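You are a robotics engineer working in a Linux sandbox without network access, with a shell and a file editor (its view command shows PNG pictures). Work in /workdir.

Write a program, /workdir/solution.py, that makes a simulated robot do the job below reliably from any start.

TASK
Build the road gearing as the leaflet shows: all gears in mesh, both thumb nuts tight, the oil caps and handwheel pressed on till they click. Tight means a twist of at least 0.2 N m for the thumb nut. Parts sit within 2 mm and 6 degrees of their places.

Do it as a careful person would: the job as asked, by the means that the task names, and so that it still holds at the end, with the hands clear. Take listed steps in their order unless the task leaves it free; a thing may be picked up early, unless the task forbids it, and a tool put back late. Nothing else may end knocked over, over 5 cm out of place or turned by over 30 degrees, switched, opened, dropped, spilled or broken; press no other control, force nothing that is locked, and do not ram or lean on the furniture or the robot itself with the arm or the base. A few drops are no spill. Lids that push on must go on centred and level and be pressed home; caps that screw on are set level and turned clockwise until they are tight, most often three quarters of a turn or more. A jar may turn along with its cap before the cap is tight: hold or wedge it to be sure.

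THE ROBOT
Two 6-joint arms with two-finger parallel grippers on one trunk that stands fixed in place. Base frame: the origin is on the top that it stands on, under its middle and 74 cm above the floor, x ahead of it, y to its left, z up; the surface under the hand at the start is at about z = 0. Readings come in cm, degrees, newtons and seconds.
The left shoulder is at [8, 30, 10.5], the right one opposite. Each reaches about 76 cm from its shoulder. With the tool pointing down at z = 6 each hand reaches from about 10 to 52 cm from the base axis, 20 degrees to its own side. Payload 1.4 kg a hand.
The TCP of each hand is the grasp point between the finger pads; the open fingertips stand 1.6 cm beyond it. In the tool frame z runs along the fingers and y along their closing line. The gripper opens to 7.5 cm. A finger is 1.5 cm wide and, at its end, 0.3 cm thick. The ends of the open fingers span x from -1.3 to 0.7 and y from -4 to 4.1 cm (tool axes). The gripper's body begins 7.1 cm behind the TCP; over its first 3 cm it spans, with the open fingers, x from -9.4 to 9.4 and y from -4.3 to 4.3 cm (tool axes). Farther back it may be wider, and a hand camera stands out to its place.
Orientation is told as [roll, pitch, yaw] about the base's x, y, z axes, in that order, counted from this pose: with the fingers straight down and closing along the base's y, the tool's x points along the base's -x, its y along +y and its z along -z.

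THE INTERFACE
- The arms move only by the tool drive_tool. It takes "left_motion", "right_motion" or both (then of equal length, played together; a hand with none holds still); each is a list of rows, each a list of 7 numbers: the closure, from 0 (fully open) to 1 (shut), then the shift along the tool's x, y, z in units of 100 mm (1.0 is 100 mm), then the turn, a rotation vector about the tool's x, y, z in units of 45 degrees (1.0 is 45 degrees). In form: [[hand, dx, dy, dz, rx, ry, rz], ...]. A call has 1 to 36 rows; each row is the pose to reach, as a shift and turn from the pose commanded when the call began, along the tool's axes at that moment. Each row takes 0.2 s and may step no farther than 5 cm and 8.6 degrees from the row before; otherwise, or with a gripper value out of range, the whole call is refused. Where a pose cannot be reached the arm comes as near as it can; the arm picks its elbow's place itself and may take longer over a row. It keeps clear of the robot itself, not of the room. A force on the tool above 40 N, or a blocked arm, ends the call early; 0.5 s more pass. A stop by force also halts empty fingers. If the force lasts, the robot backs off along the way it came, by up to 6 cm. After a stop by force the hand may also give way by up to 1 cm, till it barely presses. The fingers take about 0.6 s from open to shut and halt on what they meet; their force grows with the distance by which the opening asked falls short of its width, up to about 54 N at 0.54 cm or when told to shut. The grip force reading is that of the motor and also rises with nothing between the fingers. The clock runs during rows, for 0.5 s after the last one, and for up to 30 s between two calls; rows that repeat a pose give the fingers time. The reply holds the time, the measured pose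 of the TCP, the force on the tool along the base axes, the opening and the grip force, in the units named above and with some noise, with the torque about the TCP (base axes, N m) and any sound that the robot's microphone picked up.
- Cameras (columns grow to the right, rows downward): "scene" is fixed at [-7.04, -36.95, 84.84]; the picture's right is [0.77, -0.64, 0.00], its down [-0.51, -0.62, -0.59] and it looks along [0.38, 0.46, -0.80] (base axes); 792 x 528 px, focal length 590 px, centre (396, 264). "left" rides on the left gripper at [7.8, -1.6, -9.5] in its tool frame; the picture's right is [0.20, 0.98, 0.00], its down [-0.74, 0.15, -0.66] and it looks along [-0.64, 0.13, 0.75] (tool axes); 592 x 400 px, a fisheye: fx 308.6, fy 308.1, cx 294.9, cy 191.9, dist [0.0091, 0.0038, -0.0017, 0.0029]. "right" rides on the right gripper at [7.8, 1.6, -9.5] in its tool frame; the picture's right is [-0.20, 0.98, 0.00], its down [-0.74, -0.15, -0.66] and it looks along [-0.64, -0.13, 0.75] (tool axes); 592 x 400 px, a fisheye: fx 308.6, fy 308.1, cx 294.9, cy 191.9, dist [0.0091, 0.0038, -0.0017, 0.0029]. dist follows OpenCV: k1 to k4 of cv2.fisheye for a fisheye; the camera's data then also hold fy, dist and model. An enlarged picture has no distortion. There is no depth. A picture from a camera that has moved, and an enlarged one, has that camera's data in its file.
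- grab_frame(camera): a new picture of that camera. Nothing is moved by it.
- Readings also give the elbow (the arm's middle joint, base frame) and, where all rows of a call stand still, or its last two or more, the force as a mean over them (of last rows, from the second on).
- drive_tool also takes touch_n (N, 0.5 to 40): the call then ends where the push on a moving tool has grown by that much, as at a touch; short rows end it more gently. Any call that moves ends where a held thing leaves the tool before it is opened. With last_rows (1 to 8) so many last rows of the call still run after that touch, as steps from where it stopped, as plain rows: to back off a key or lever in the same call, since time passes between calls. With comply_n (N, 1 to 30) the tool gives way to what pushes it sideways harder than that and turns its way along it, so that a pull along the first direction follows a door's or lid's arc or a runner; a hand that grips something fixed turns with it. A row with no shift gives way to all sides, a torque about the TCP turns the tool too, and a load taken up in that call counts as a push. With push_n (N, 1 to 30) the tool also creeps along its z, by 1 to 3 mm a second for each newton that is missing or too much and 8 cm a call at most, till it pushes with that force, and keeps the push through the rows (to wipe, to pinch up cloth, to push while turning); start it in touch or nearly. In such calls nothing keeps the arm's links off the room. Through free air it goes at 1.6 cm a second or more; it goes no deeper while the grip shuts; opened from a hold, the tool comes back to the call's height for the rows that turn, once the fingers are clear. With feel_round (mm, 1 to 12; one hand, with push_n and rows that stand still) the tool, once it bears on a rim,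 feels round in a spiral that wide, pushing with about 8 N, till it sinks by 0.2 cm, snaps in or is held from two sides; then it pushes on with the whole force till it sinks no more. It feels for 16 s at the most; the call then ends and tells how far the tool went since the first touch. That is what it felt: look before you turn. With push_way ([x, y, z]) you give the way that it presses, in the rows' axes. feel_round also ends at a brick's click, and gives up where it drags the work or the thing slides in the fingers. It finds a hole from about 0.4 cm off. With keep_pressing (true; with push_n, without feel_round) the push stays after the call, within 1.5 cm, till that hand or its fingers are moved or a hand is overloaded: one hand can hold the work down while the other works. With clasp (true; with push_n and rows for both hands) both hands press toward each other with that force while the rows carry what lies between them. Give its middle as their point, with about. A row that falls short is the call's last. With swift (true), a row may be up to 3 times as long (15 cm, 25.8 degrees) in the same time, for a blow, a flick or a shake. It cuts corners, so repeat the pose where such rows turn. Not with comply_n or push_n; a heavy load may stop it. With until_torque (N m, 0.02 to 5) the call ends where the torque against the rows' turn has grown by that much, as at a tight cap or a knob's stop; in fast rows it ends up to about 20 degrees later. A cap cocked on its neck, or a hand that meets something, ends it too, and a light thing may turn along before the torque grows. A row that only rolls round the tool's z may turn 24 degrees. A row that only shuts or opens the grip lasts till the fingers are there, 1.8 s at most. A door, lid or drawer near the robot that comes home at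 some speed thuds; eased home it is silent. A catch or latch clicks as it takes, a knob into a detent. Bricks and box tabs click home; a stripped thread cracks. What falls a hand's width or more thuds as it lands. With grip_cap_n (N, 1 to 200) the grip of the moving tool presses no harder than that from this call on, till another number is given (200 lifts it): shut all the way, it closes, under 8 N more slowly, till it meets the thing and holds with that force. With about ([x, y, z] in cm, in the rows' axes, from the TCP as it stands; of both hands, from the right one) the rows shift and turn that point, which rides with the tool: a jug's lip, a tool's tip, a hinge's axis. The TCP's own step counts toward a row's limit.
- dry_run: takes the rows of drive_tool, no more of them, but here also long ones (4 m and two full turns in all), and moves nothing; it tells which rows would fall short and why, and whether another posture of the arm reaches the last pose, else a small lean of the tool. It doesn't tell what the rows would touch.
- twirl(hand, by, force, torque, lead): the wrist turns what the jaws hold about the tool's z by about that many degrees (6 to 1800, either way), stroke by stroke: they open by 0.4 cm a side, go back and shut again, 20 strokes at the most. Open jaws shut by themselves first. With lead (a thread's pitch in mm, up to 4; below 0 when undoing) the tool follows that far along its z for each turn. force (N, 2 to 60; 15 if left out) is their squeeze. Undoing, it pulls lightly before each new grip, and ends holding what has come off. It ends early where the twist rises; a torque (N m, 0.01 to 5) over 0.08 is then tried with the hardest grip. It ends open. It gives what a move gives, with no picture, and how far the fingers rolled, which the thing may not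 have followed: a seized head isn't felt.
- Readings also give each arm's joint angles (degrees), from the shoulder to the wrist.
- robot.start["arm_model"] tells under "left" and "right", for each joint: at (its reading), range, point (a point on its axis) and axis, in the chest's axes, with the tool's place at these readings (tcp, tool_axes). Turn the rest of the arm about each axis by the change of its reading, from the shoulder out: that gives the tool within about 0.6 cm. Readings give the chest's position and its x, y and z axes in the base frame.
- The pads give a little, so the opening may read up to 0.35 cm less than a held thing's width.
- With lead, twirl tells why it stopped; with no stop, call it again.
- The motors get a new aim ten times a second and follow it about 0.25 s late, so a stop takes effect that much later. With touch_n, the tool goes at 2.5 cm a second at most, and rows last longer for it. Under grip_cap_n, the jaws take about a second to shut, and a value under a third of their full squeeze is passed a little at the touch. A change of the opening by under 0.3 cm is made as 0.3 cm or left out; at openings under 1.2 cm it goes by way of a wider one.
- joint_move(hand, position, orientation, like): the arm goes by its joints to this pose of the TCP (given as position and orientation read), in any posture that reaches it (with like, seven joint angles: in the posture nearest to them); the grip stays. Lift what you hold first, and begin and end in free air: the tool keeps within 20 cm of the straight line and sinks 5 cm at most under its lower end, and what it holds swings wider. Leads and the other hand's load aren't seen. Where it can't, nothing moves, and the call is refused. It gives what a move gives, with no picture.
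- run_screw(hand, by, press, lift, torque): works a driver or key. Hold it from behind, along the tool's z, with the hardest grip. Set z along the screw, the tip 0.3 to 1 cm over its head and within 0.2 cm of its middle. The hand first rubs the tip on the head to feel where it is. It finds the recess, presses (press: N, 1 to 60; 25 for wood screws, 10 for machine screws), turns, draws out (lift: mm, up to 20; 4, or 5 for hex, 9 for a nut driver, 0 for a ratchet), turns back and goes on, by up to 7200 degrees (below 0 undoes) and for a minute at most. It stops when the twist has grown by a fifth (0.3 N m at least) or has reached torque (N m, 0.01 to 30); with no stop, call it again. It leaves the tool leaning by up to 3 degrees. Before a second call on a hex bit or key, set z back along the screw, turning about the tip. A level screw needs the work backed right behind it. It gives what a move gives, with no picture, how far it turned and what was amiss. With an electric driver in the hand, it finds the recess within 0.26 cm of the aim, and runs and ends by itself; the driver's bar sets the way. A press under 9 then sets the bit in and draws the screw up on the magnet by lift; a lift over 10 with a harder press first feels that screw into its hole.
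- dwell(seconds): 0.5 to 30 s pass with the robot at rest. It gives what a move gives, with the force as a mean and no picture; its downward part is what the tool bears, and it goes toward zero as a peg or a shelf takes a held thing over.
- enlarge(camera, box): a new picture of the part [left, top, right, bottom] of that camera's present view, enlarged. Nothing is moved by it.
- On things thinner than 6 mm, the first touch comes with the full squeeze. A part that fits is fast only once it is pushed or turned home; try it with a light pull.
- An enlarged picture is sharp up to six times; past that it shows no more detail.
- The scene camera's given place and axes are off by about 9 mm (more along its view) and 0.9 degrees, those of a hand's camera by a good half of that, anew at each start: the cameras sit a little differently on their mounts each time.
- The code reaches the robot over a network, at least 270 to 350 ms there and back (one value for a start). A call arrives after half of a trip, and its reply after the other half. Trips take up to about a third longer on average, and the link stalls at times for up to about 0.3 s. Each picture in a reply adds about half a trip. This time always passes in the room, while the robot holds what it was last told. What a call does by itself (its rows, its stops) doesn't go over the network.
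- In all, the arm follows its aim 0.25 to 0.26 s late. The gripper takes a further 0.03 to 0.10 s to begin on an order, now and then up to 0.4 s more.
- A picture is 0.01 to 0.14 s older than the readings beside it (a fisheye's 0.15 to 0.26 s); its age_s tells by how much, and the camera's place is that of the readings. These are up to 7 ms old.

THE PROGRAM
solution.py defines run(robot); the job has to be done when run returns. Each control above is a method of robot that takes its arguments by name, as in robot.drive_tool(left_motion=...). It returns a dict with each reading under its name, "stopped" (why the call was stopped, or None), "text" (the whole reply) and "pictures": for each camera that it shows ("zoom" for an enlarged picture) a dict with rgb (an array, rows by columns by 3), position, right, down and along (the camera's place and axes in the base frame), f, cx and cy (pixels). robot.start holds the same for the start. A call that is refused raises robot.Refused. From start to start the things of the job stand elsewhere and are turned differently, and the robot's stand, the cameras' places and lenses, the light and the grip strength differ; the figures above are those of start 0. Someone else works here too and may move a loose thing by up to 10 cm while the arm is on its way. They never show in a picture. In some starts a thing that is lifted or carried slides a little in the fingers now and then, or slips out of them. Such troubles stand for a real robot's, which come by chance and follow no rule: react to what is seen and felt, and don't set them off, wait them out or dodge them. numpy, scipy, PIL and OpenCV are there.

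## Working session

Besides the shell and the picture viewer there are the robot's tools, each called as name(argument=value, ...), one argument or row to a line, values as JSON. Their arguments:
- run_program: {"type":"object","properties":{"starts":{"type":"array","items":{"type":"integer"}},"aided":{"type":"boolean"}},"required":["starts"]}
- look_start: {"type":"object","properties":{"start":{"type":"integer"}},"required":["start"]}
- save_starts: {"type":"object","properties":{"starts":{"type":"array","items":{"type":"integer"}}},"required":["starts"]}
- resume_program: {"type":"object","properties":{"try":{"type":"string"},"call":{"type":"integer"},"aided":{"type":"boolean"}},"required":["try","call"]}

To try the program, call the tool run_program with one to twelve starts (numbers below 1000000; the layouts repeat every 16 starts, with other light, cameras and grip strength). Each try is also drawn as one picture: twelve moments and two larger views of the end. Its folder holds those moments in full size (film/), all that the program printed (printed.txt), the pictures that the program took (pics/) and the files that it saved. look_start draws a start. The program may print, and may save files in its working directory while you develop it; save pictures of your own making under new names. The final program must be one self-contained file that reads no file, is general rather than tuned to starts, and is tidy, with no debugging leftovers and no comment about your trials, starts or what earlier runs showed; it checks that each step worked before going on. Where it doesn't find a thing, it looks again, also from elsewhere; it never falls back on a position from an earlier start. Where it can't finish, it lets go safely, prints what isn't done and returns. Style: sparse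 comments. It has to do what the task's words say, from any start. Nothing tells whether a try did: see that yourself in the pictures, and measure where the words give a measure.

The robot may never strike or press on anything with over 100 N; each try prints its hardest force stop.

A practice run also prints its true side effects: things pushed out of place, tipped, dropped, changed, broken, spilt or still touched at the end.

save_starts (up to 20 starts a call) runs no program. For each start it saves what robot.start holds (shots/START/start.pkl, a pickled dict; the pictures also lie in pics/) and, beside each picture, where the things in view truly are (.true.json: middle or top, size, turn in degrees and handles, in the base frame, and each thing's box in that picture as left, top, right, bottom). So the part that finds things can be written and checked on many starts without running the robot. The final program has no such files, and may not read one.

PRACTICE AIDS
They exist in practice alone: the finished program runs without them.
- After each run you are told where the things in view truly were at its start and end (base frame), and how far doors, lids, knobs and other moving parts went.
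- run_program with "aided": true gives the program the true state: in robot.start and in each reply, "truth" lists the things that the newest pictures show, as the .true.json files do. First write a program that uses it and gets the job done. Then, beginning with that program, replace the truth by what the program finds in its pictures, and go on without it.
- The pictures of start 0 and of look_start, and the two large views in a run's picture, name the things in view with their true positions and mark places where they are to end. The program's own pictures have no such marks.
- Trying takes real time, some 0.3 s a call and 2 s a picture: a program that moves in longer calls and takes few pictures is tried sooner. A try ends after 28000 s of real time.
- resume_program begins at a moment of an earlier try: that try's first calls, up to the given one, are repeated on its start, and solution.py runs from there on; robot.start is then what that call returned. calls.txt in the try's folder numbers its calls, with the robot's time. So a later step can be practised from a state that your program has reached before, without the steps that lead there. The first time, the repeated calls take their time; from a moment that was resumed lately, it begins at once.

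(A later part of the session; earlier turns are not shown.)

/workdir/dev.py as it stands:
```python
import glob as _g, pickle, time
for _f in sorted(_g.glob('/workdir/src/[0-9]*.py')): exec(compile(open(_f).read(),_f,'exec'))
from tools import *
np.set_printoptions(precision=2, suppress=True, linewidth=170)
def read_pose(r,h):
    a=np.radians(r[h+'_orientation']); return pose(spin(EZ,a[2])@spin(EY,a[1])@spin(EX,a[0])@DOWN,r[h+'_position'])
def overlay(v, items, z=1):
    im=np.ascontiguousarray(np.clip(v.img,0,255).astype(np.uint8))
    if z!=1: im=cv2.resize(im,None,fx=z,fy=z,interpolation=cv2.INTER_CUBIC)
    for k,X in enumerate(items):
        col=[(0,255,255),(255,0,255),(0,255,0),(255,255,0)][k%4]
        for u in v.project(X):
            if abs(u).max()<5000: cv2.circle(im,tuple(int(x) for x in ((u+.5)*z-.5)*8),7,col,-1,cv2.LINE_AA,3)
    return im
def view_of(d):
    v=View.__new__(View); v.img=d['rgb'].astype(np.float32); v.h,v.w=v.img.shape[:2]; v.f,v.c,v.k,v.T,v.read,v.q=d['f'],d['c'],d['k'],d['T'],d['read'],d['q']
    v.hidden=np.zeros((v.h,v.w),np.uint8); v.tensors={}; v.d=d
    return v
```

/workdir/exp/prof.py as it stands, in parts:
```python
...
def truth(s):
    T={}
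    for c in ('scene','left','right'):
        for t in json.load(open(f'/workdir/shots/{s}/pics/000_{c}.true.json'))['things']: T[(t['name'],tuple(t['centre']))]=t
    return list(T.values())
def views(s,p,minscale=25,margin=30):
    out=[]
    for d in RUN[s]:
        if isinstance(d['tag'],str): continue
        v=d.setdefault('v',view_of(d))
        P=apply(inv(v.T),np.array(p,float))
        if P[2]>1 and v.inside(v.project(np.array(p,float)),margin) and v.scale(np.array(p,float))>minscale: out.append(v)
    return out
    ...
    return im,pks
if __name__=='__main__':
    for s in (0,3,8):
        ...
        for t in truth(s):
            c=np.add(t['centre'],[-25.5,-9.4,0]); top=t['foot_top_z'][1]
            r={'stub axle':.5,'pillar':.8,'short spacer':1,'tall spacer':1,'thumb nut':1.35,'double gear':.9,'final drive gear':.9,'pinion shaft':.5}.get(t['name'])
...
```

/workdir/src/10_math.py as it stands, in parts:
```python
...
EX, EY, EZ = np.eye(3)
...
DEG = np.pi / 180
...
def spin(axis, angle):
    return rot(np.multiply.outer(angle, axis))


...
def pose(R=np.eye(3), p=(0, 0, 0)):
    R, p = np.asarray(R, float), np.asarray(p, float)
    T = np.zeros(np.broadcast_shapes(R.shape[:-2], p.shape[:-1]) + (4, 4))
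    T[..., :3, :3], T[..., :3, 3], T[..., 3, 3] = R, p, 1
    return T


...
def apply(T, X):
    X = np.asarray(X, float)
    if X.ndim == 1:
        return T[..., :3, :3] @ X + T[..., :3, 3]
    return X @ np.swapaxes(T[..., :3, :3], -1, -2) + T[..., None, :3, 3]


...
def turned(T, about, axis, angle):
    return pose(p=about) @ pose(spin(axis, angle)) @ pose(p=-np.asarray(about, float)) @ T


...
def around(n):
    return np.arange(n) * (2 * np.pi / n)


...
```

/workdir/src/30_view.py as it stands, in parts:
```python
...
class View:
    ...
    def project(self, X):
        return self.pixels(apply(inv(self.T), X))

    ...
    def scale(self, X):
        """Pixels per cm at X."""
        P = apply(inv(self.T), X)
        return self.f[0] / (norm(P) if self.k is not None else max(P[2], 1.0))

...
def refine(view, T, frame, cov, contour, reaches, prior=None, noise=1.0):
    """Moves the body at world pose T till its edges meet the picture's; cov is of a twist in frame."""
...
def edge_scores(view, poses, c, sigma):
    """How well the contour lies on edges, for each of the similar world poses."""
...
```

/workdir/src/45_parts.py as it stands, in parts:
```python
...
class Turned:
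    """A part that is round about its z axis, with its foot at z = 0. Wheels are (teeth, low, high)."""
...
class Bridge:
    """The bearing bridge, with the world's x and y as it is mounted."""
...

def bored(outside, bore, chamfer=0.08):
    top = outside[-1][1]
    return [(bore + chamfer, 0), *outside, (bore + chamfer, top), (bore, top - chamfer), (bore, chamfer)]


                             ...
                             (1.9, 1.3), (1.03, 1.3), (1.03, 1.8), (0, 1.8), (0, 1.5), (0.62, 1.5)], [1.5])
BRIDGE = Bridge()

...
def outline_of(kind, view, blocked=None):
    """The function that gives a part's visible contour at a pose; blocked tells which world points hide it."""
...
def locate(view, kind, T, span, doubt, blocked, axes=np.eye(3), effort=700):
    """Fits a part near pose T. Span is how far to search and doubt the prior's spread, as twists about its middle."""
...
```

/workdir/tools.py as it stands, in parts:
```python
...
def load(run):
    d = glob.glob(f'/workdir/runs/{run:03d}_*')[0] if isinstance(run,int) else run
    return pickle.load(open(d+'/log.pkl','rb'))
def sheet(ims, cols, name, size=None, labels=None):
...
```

View /workdir/v/a.png

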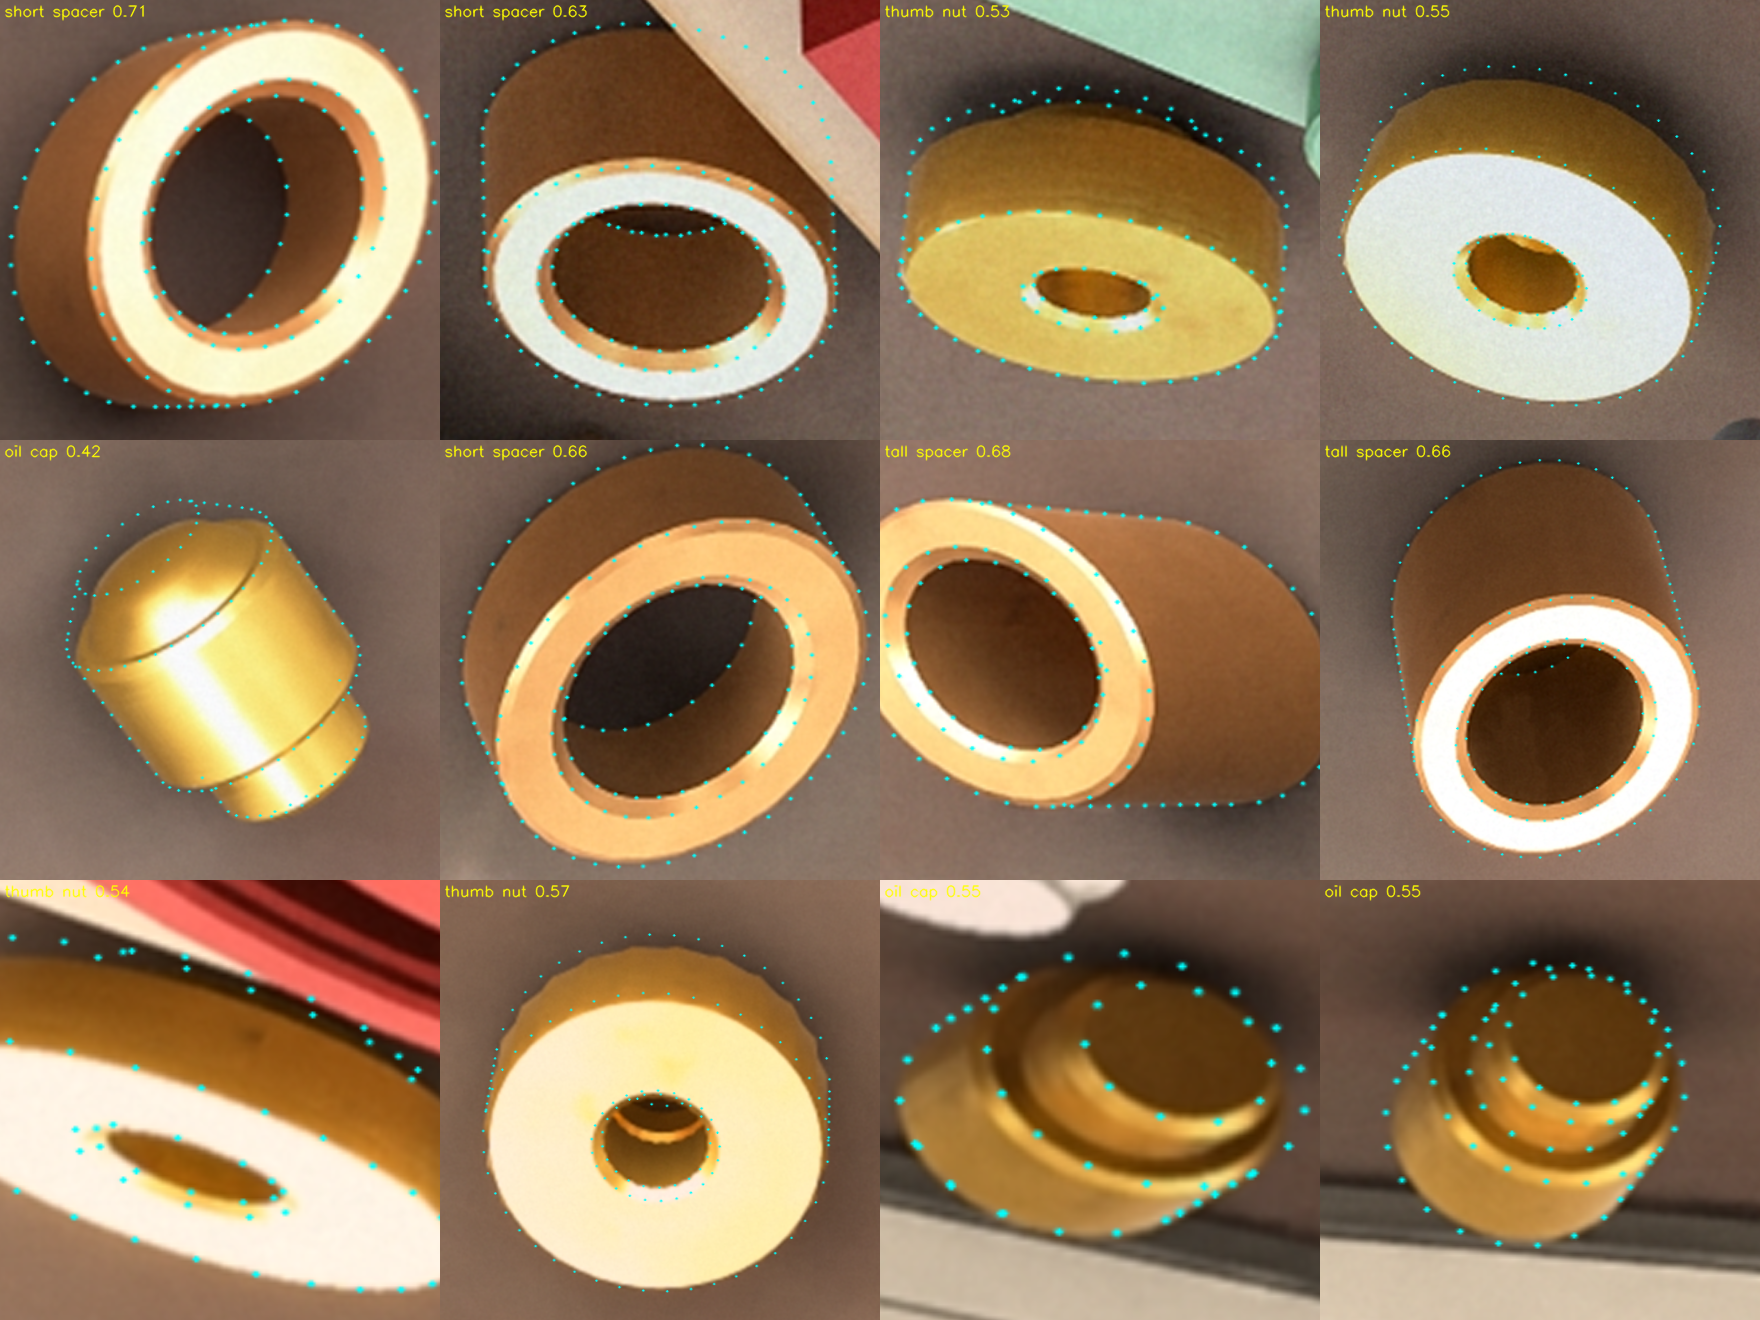

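```bash
cd /workdir; cat > exp/b3.py <<'E'
from prof import *
import sys
def tune(name, make, p0, cases, steps=(0.04,0.02)):
    p=np.array(p0,float)
    def total(p, keepfit=False):
        k=make(p); tot=0
        for cs in cases:
            v,T,bl,doubt=cs; ct=outline_of(k,v,bl); size=v.scale(T[:3,3])
            f=refine(v,T,pose(p=apply(T,k.middle)),np.diag(np.square(doubt)),ct,[max(.06*size,2.5),max(.035*size,1.5)])
            tot+=edge_scores(v,f.T[None],ct(f.T),1.0)[0]+0.3*f.support
            if keepfit: cs[1]=f.T
        return tot/len(cases)
    best=total(p,True)
    for st in steps:
        for rep in range(3):
            ch=False
            for i in range(len(p)):
                for sg in (1,-1):
                    while True:
                        q=p.copy(); q[i]+=sg*st
                        s=total(q) if q[i]>0.005 else 0
                        if s>best+2e-3: p,best,ch=q,s,True
                        else: break
            best=total(p,True)
            if not ch: break
    print(name,len(cases),np.round(p,2).tolist(),round(best,3))
    return make(p)
def cases_of(k,minscale=38,thr=0.3):
    out=[]
    for s in (0,3,8):
        L=[t for t in truth(s) if t['name']==k.name]
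        if k is WHEEL: L=[dict(centre=[42.75,-16.15,2.9],foot_top_z=[2,3.8])]
        for t in L:
            c=np.add(t['centre'],[-25.5,-9.45,0]); z0=t['foot_top_z'][0]
            T=pose(spin(EZ,t['yaw']*DEG)@spin(EY,np.pi/2),c)@pose(p=-k.middle) if k is CAP else pose(p=[c[0],c[1],z0])
            for v in views(s,apply(T,k.middle)+(2*EZ if k in(AXLE,PILLAR) else 0),minscale,80)[:4]:
                floor=2.0 if k in (AXLE,PILLAR) else z0
                bl=lambda X,floor=floor: X[...,2]<floor-0.03
                doubt=[2,2,.05,.005,.005,1 if k is CAP else .001]
                f=max((locate(v,k,turned(T,c,EZ,yaw),[1+2*(k is WHEEL),1+2*(k is WHEEL),0,0,0,.4*(k is CAP)],doubt,bl) for yaw in (around(8) if k is CAP else [0])),key=lambda f:f.score)
                if f.score>thr: out.append([v,f.T,bl,doubt])
    return out
def tube(r,h,c,b,cb): return [(b+cb,0),(r-c,0),(r,c),(r,h-c),(r-c,h),(b+cb,h),(b,h-cb),(b,cb)]
ims=[]
def show(k,cs):
    for v,T,bl,_ in cs[:3]:
        X=apply(T,outline_of(k,v,bl)(T).X); uv=v.project(apply(T,k.middle)); h=min(int(k.extent*1.15*v.scale(T[:3,3])),290)
        im=overlay(v,[X],2); M=np.array([[220/h/2,0,220-(uv[0]*2+1)*220/h/2],[0,220/h/2,220-(uv[1]*2+1)*220/h/2]])
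        ims.append(cv2.warpAffine(im,M,(440,440),flags=cv2.INTER_AREA))
if __name__=='__main__':
    cs=cases_of(TALL); tune('tall',lambda p:Turned('',tube(*p),[]),[1,2,.06,.62,.08],cs)
    cs=cases_of(PILLAR); tune('pillar',lambda p:Turned('',tube(*p),[]),[.8,5.2,.06,.44,.08],cs)
    cs=cases_of(AXLE); show(tune('axle',lambda p:Turned('',[(0,0),(.44,0),(p[0],.16),(p[0],p[1]-p[2]),(p[0]-p[3],p[1]),(0,p[1])],[]),[.6,6.5,.16,.16],cs),cs)
    cs=cases_of(NUT); show(tune('nut',lambda p:Turned('',[(p[4]+p[5],0),(p[0],0),(p[0],p[1]),(p[2],p[1]),(p[2],p[3]),(p[4]+p[5],p[3]),(p[4],p[3]-p[5]),(p[4],p[5])],[]),[.8,.55,1.36,1.44,.44,.08],cs),cs)
    cs=cases_of(CAP,30); show(tune('cap',lambda p:Turned('',[(0,0),(p[0]-p[1],0),(p[0],p[1]),(p[0],p[2]),(p[3]-p[4],p[2]),(p[3],p[2]+p[4]),(p[3],p[5]),(p[3]-p[4],p[5]+p[4]),(p[6],p[7]),(0.25,p[8]-.04),(0,p[8])],[]),[.6,.12,.6,.85,.06,1.65,.55,1.95,2.12],cs),cs)
    cs=cases_of(WHEEL,30,.2); show(tune('wheel',lambda p:Turned('',[(0.62,0),(p[0],0),(p[0],1.0),(p[1],1.0),(p[1],p[3]),(p[2],p[3]),(p[2],p[4]),(p[1],p[4]),(p[1],1.3),(p[0],1.3),(p[0],p[5]),(0,p[5]),(0,1.5),(.62,1.5)],[]),[1.03,1.9,2.4,.8,1.8,1.8],cs),cs)
    sheet(ims,4,'a')
E
time ./py exp/b3.py
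```

```text
tall 4 [1.0, 2.0, 0.06, 0.62, 0.08] 0.958
pillar 15 [0.8, 5.2, 0.04, 0.44, 0.08] 0.892
axle 20 [0.6, 6.48, 0.16, 0.16] 0.855
nut 8 [0.7, 0.55, 1.36, 1.44, 0.44, 0.08] 0.925
cap 6 [0.6, 0.1, 0.6, 0.85, 0.08, 1.71, 0.55, 2.01, 2.16] 0.696
wheel 7 [1.03, 1.9, 2.4, 0.76, 1.82, 1.8] 0.596
real	0m26.056s
user	0m24.427s
sys	0m1.208s
```

View /workdir/v/a.png

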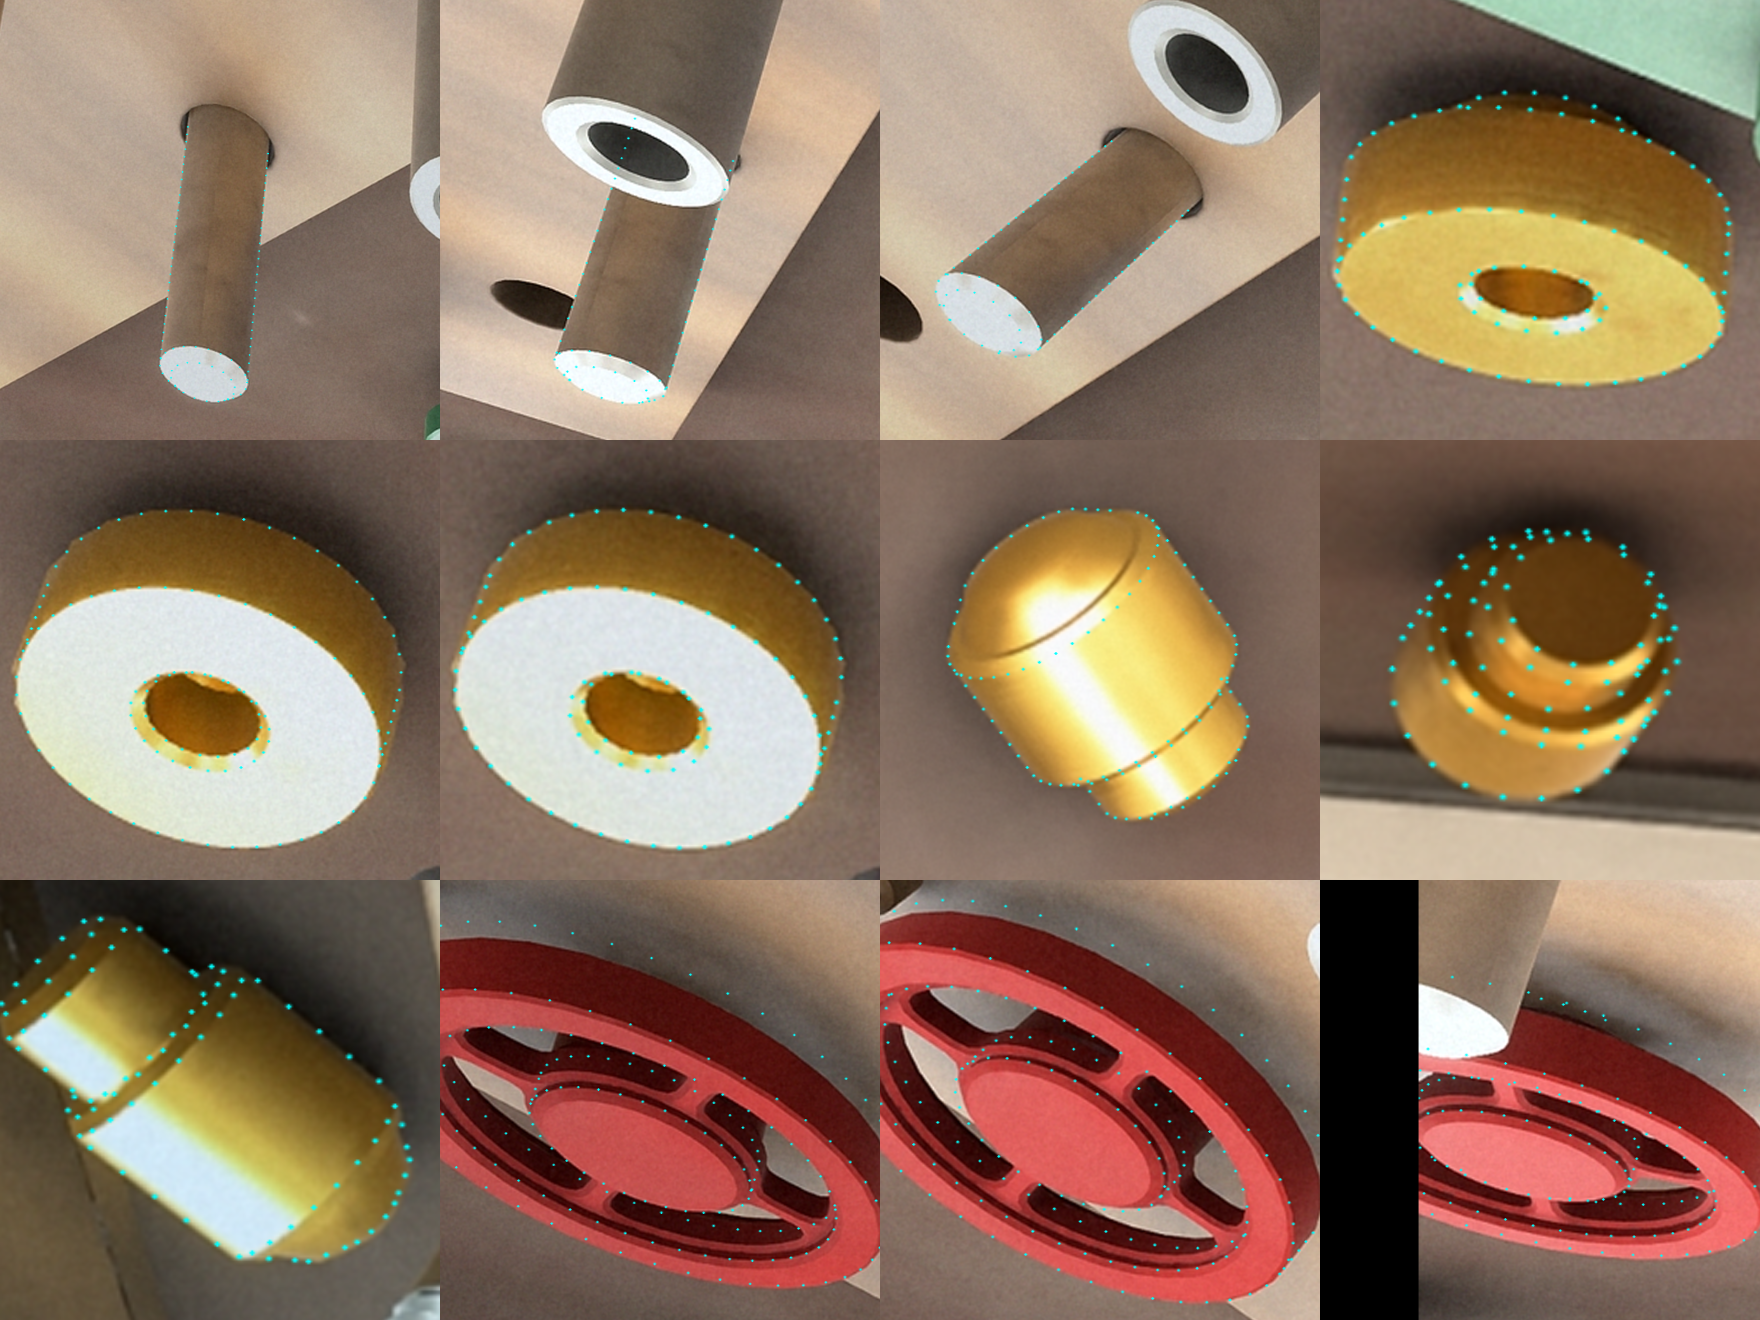

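```bash
cd /workdir; python3 - <<'E'
p='/workdir/src/45_parts.py'; s=open(p).read()
i=s.index('def bored('); j=s.index('BRIDGE = Bridge()')
s=s[:i]+'''def bored(outside, bore):
    top = outside[-1][1]
    return [(bore + 0.08, 0), *outside, (bore + 0.08, top), (bore, top - 0.08), (bore, 0.08)]


def tube(radius, height, bore):
    return bored([(radius - 0.05, 0), (radius, 0.05), (radius, height - 0.05), (radius - 0.05, height)], bore)


AXLE = Turned('stub axle', [(0, 0), (0.44, 0), (0.6, 0.16), (0.6, 6.34), (0.44, 6.5), (0, 6.5)], [5.2, 4.2, 3.25], two_ended=True)
PINION = Turned('pinion shaft', [(0, 0), (0.44, 0), (0.6, 0.16), (0.6, 1.55), (1.2, 1.55), (1.2, 2.45), (0.9, 2.45), (0.9, 5.5),
                                 (0.6, 5.5), (0.6, 7.98), (0.43, 8.15), (0, 8.15)], [6.7, 4.4], [(12, 1.55, 2.45)])
SHORT = Turned('short spacer', tube(1, 1, 0.62), [0.85], two_ended=True)
TALL = Turned('tall spacer', tube(1, 2, 0.62), [1.2], two_ended=True)
DOUBLE = Turned('double gear', bored([(3.2, 0), (3.2, 0.9), (1.2, 0.9), (1.2, 2), (1, 2), (1, 3.1), (0.95, 3.15)], 0.62), [2.88],
                [(28, 0, 0.9), (12, 0.9, 2)])
FINAL = Turned('final drive gear', bored([(3.2, 0), (3.2, 0.9), (1.1, 0.9), (1.1, 2.1), (1.05, 2.15)], 0.62), [1.8], [(28, 0, 0.9)])
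PILLAR = Turned('pillar', tube(0.8, 5.2, 0.44), [4.0, 2.6], two_ended=True)
NUT = Turned('thumb nut', bored([(0.72, 0), (0.72, 0.55), (1.36, 0.55), (1.36, 1.44)], 0.44), [1.2])
CAP = Turned('oil cap', [(0, 0), (0.48, 0), (0.6, 0.12), (0.6, 0.6), (0.77, 0.6), (0.85, 0.68), (0.85, 1.72), (0.76, 1.8),
                         (0.55, 2.02), (0.25, 2.14), (0, 2.17)], [1.25])
WHEEL = Turned('handwheel', [(0.62, 0), (1.03, 0), (1.03, 1.1), (2.4, 1.1), (2.4, 1.75), (2.33, 1.82), (1.94, 1.82), (1.87, 1.65),
                             (1.03, 1.65), (0.96, 1.8), (0, 1.8), (0, 1.5), (0.62, 1.5)], [1.5])
'''+s[j:]
open(p,'w').write(s)
E
cat > exp/b4.py <<'E'
from b3 import *
cs=cases_of(WHEEL,30,.2); show(tune('wheel',lambda p:Turned('',[(0.62,0),(p[0],0),(p[0],p[1]),(p[2],p[1]),(p[2],p[3]-.07),(p[2]-.07,p[3]),(p[4]+.07,p[3]),(p[4],p[5]),(p[0],p[5]),(p[6],p[7]),(0,p[7]),(0,1.5),(.62,1.5)],[]),[1.03,1.1,2.4,1.82,1.87,1.65,.96,1.8],cs),cs[3:])
sheet(ims,4,'a')
E
./py exp/b4.py; ./py exp/b2.py "bearing bridge" 3
```

```text
wheel 7 [1.01, 0.98, 2.4, 1.84, 1.89, 1.63, 0.9, 1.84] 0.857
0 bearing bridge [-0.03  0.02 -0.  ] sup 0.53 n 155 score 0.57 scale 39 t 0.11 
0 bearing bridge [-0.02  0.04 -0.09] sup 0.69 n 276 score 0.66 scale 57 t 0.14 
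3 bearing bridge [-0.01 -0.   -0.03] sup 0.62 n 203 score 0.59 scale 55 t 0.13 
3 bearing bridge [-0.07 -0.03 -0.02] sup 0.73 n 243 score 0.64 scale 50 t 0.14 
3 bearing bridge [-0.05 -0.02 -0.06] sup 0.66 n 251 score 0.64 scale 39 t 0.10 
8 bearing bridge [-0.02  0.01 -0.03] sup 0.41 n 133 score 0.38 scale 53 t 0.14 
8 bearing bridge [-0.03  0.05 -0.05] sup 0.68 n 289 score 0.66 scale 57 t 0.14 
```

```bash
cd /workdir; python3 - <<'E'
p='/workdir/src/45_parts.py'; s=open(p).read()
i=s.index("WHEEL = Turned("); j=s.index('BRIDGE = Bridge()')
s=s[:i]+'''WHEEL = Turned('handwheel', [(0.62, 0), (1, 0), (1, 1), (2.4, 1), (2.4, 1.77), (2.33, 1.84), (1.96, 1.84), (1.89, 1.63),
                             (1, 1.63), (0.9, 1.84), (0, 1.84), (0, 1.5), (0.62, 1.5)], [1.5])
'''+s[j:]
open(p,'w').write(s)
E
cat exp/e6.py exp/a14.py; python3 -c "
import pickle; s=pickle.load(open('/workdir/shots/0/start.pkl','rb')); print(s.keys()); print(s['arm_model']['left']); print(s['text'][:1500])"
```

```text
def run(robot):
    L, R = Arm(robot, 'left'), Arm(robot, 'right')
    rng = np.random.default_rng(int(abs(robot.start['left_position'][0]) * 1000))
    def park(A):
        s = 1 if A is L else -1
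        A.travel([A.inverse(tool_pose([26, s * 42, 16], s * 30 * DEG, -10 * DEG))])
    for A in (L, R):
        A.travel([A.inverse(tool_pose([32, (30 if A is L else -30), 14], 0, -5 * DEG))]); park(A)
    for A in (L, R):
        s = 1 if A is L else -1
        n = 0
        while n < 220:
            T = tool_pose([rng.uniform(0, 35), s * rng.uniform(-15, 45), rng.uniform(1, 14)], rng.uniform(-np.pi, np.pi), rng.uniform(-65, 60) * DEG if rng.random() < .4 else rng.uniform(-40, 15) * DEG)
            q = A.inverse(T)
            if A.slack(q) < 2 * DEG or apply(T, hand_balls(3)[:, :3])[:, 2].min() < -1: continue
            path = np.linspace(A.read_joints(A.command), q, 31)[1:]
            steps = untwist(inv(A.command) @ A.root @ joints_to_pose(path))
            if norm(steps[:, 3:]).max() > 170 * DEG: continue
            g = float(rng.choice([0.0, 0.6]))
            rows = [[g, *map(float, x[:3] / 10), *map(float, x[3:] / (45 * DEG))] for x in steps]
            try: r = robot.dry_run(**{A.name + '_motion': rows})
            except robot.Refused as e: log('refused', str(e)); continue
            n += 1
            LOG.append(dict(h=A.name, path=path, text=r['text'], g=g, root=A.root))
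    LOG.append(dict(scene={k: v for k, v in robot.start['pictures']['scene'].items()}))
    save()
from dev import *
import re
from scipy.optimize import minimize
L=[d for s in (0,5) for d in load(f'/workdir/runs/010_start{s}') if 'path' in d]
Q=[];Y=[];ROOT=[];G=[]
for d in L:
    m=re.search(r'\(row (\d+): ([^;]*)',d['text']); k=int(m[1])-1 if m else 30
    for j in (range(max(0,k-3),min(k+1,30)) if m else [29,26]): Q.append(d['path'][j]); Y.append(j==k); ROOT.append(d['root']); G.append(d['g'])
Q=np.array(Q);Y=np.array(Y);ROOT=np.array(ROOT);G=np.array(G)
T=joints_to_pose(Q); B=np.where(G[:,None,None]==0,hand_balls(7.5),hand_balls(3.0)); B=B[:,::2]
B=np.concatenate([B[:,:-3]],1)
P=apply(T,B[...,:3]); limb=limb_points(Q); side=np.sign(ROOT[:,1,3])
cam=apply(T,np.stack([7.8+0*side,-1.6*side,-9.5+0*side],1)[:,None])
el=limb[:,2]; sh=SHOULDER*ring(Q[:,0])
def seg(P,a,b):
    a=np.broadcast_to(a,(len(P),3))[:,None]; b=np.broadcast_to(b,(len(P),3))[:,None]
    t=np.clip(((P-a)*(b-a)).sum(-1)/((b-a)**2).sum(-1),0,1); return norm(P-a-t[...,None]*(b-a))
hand=np.concatenate([P,limb[:,-2:]],1); hr=np.concatenate([B[...,3],np.full((len(P),2),3.)],1)
def feats(x):
    f=[]
    for X,r in ((hand,hr),(cam,0)):
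        f.append((seg(X,[0,0,-10],[0,0,x[8]])-r).min(1))
        f.append((seg(X,sh,el)-r).min(1))
        f.append((norm(apply(ROOT,X)[...,:2]-[x[9],0])-r).min(1))
    W=apply(ROOT,limb[:,:8]); f.append(norm(W[...,:2]-[x[9],0]).min(1))
    f.append((seg(hand,sh*[1,1,0]-[0,0,10]*0+0,sh)).min(1) if 0 else (norm(hand-sh[:,None])-hr).min(1))
    return np.array(f).T
def marg(x): return (feats(x)-x[:8]).min(1)
def loss(x): return np.logaddexp(0,np.where(Y,1,-1)*marg(x)/.4).sum()
x=np.array([5,4,4,3,4,4,5,6,0,0.])
r=minimize(loss,x,method='Powell',options=dict(maxiter=6)); x=r.x; m=marg(x); print(x,r.fun)
print('hits margin',np.percentile(m[Y],[50,75,90,95,100]),'free',np.percentile(m[~Y],[0,1,5,10]))
print(np.bincount((feats(x)-x[:8]).argmin(1)[Y],minlength=8))
for i in np.flatnonzero(Y&(m>1.2)): print(Q[i]/DEG,feats(x)[i])
dict_keys(['stopped', 'text', 't', 'left_position', 'left_orientation', 'left_contact_force', 'left_moment', 'left_finger_gap', 'left_finger_force', 'left_joint angles', 'left_elbow', 'right_position', 'right_orientation', 'right_contact_force', 'right_moment', 'right_finger_gap', 'right_finger_force', 'right_joint angles', 'right_elbow', 'chest position', 'chest axes', 'pictures', 'arm_model'])
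{'at': [0.36, 25.85, 0.0, 76.1, 79.26, 89.79, 0.48], 'range': [[-148.0, 173.0], [-88.0, 118.0], [0.0, 0.0], [2.0, 175.0], [-88.0, 88.0], [2.0, 178.0], [-118.0, 118.0]], 'point': [[6.0, 30.0, -4.09], [8.0, 29.98, 0.0], [8.0, 29.98, 0.0], [19.51, 29.91, 23.76], [44.72, 29.75, 24.56], [48.51, 29.73, 17.08], [44.49, 29.74, 13.63]], 'axis': [[0.0, 0.0, -1.0], [0.0063, 1.0, 0.0], [0.0, 0.0, 0.0], [0.0063, 1.0, 0.0], [0.0063, 1.0, 0.0], [0.9998, -0.0063, -0.0211], [0.0211, 0.0036, 0.9998]], 'slides': [False, False, False, False, False, False, False], 'tcp': [39.81, 29.69, 0.63], 'tool_axes': [[-0.9998, -0.0021, 0.0211], [-0.0022, 1.0, -0.0036], [-0.0211, -0.0036, -0.9998]]}
t: 0.0
left_position: [39.81, 29.7, 11.13]
left_orientation: [-0.2, 1.2, 0.1]
left_contact_force: [-0.4, 0.1, -0.3]
left_moment: [0.02, 0.01, -0.01]
left_finger_gap: 7.5
left_finger_force: 0.1
left_joint angles: [0.4, 25.8, 0.0, 76.1, 79.3, 89.8, 0.5]
left_elbow: [19.51, 29.89, 34.3]
right_position: [39.67, -29.66, 11.89]
right_orientation: [0.3, 2.3, 0.0]
right_contact_force: [0.2, 0.4, -0.2]
right_moment: [-0.04, 0.0, 0.02]
right_finger_gap: 7.5
right_finger_force: 0.1
right_joint angles: [0.4, 26.7, 0.0, 73.4, 82.2, 89.7, 0.4]
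right_elbow: [19.91, -29.9, 34.09]
chest position: [0.02, -0.01, 10.48]
chest axes: [[1.0, 0.0, 0.0], [0.0, 1.0, 0.0], [0.0, 0.0, 1.0]]
```

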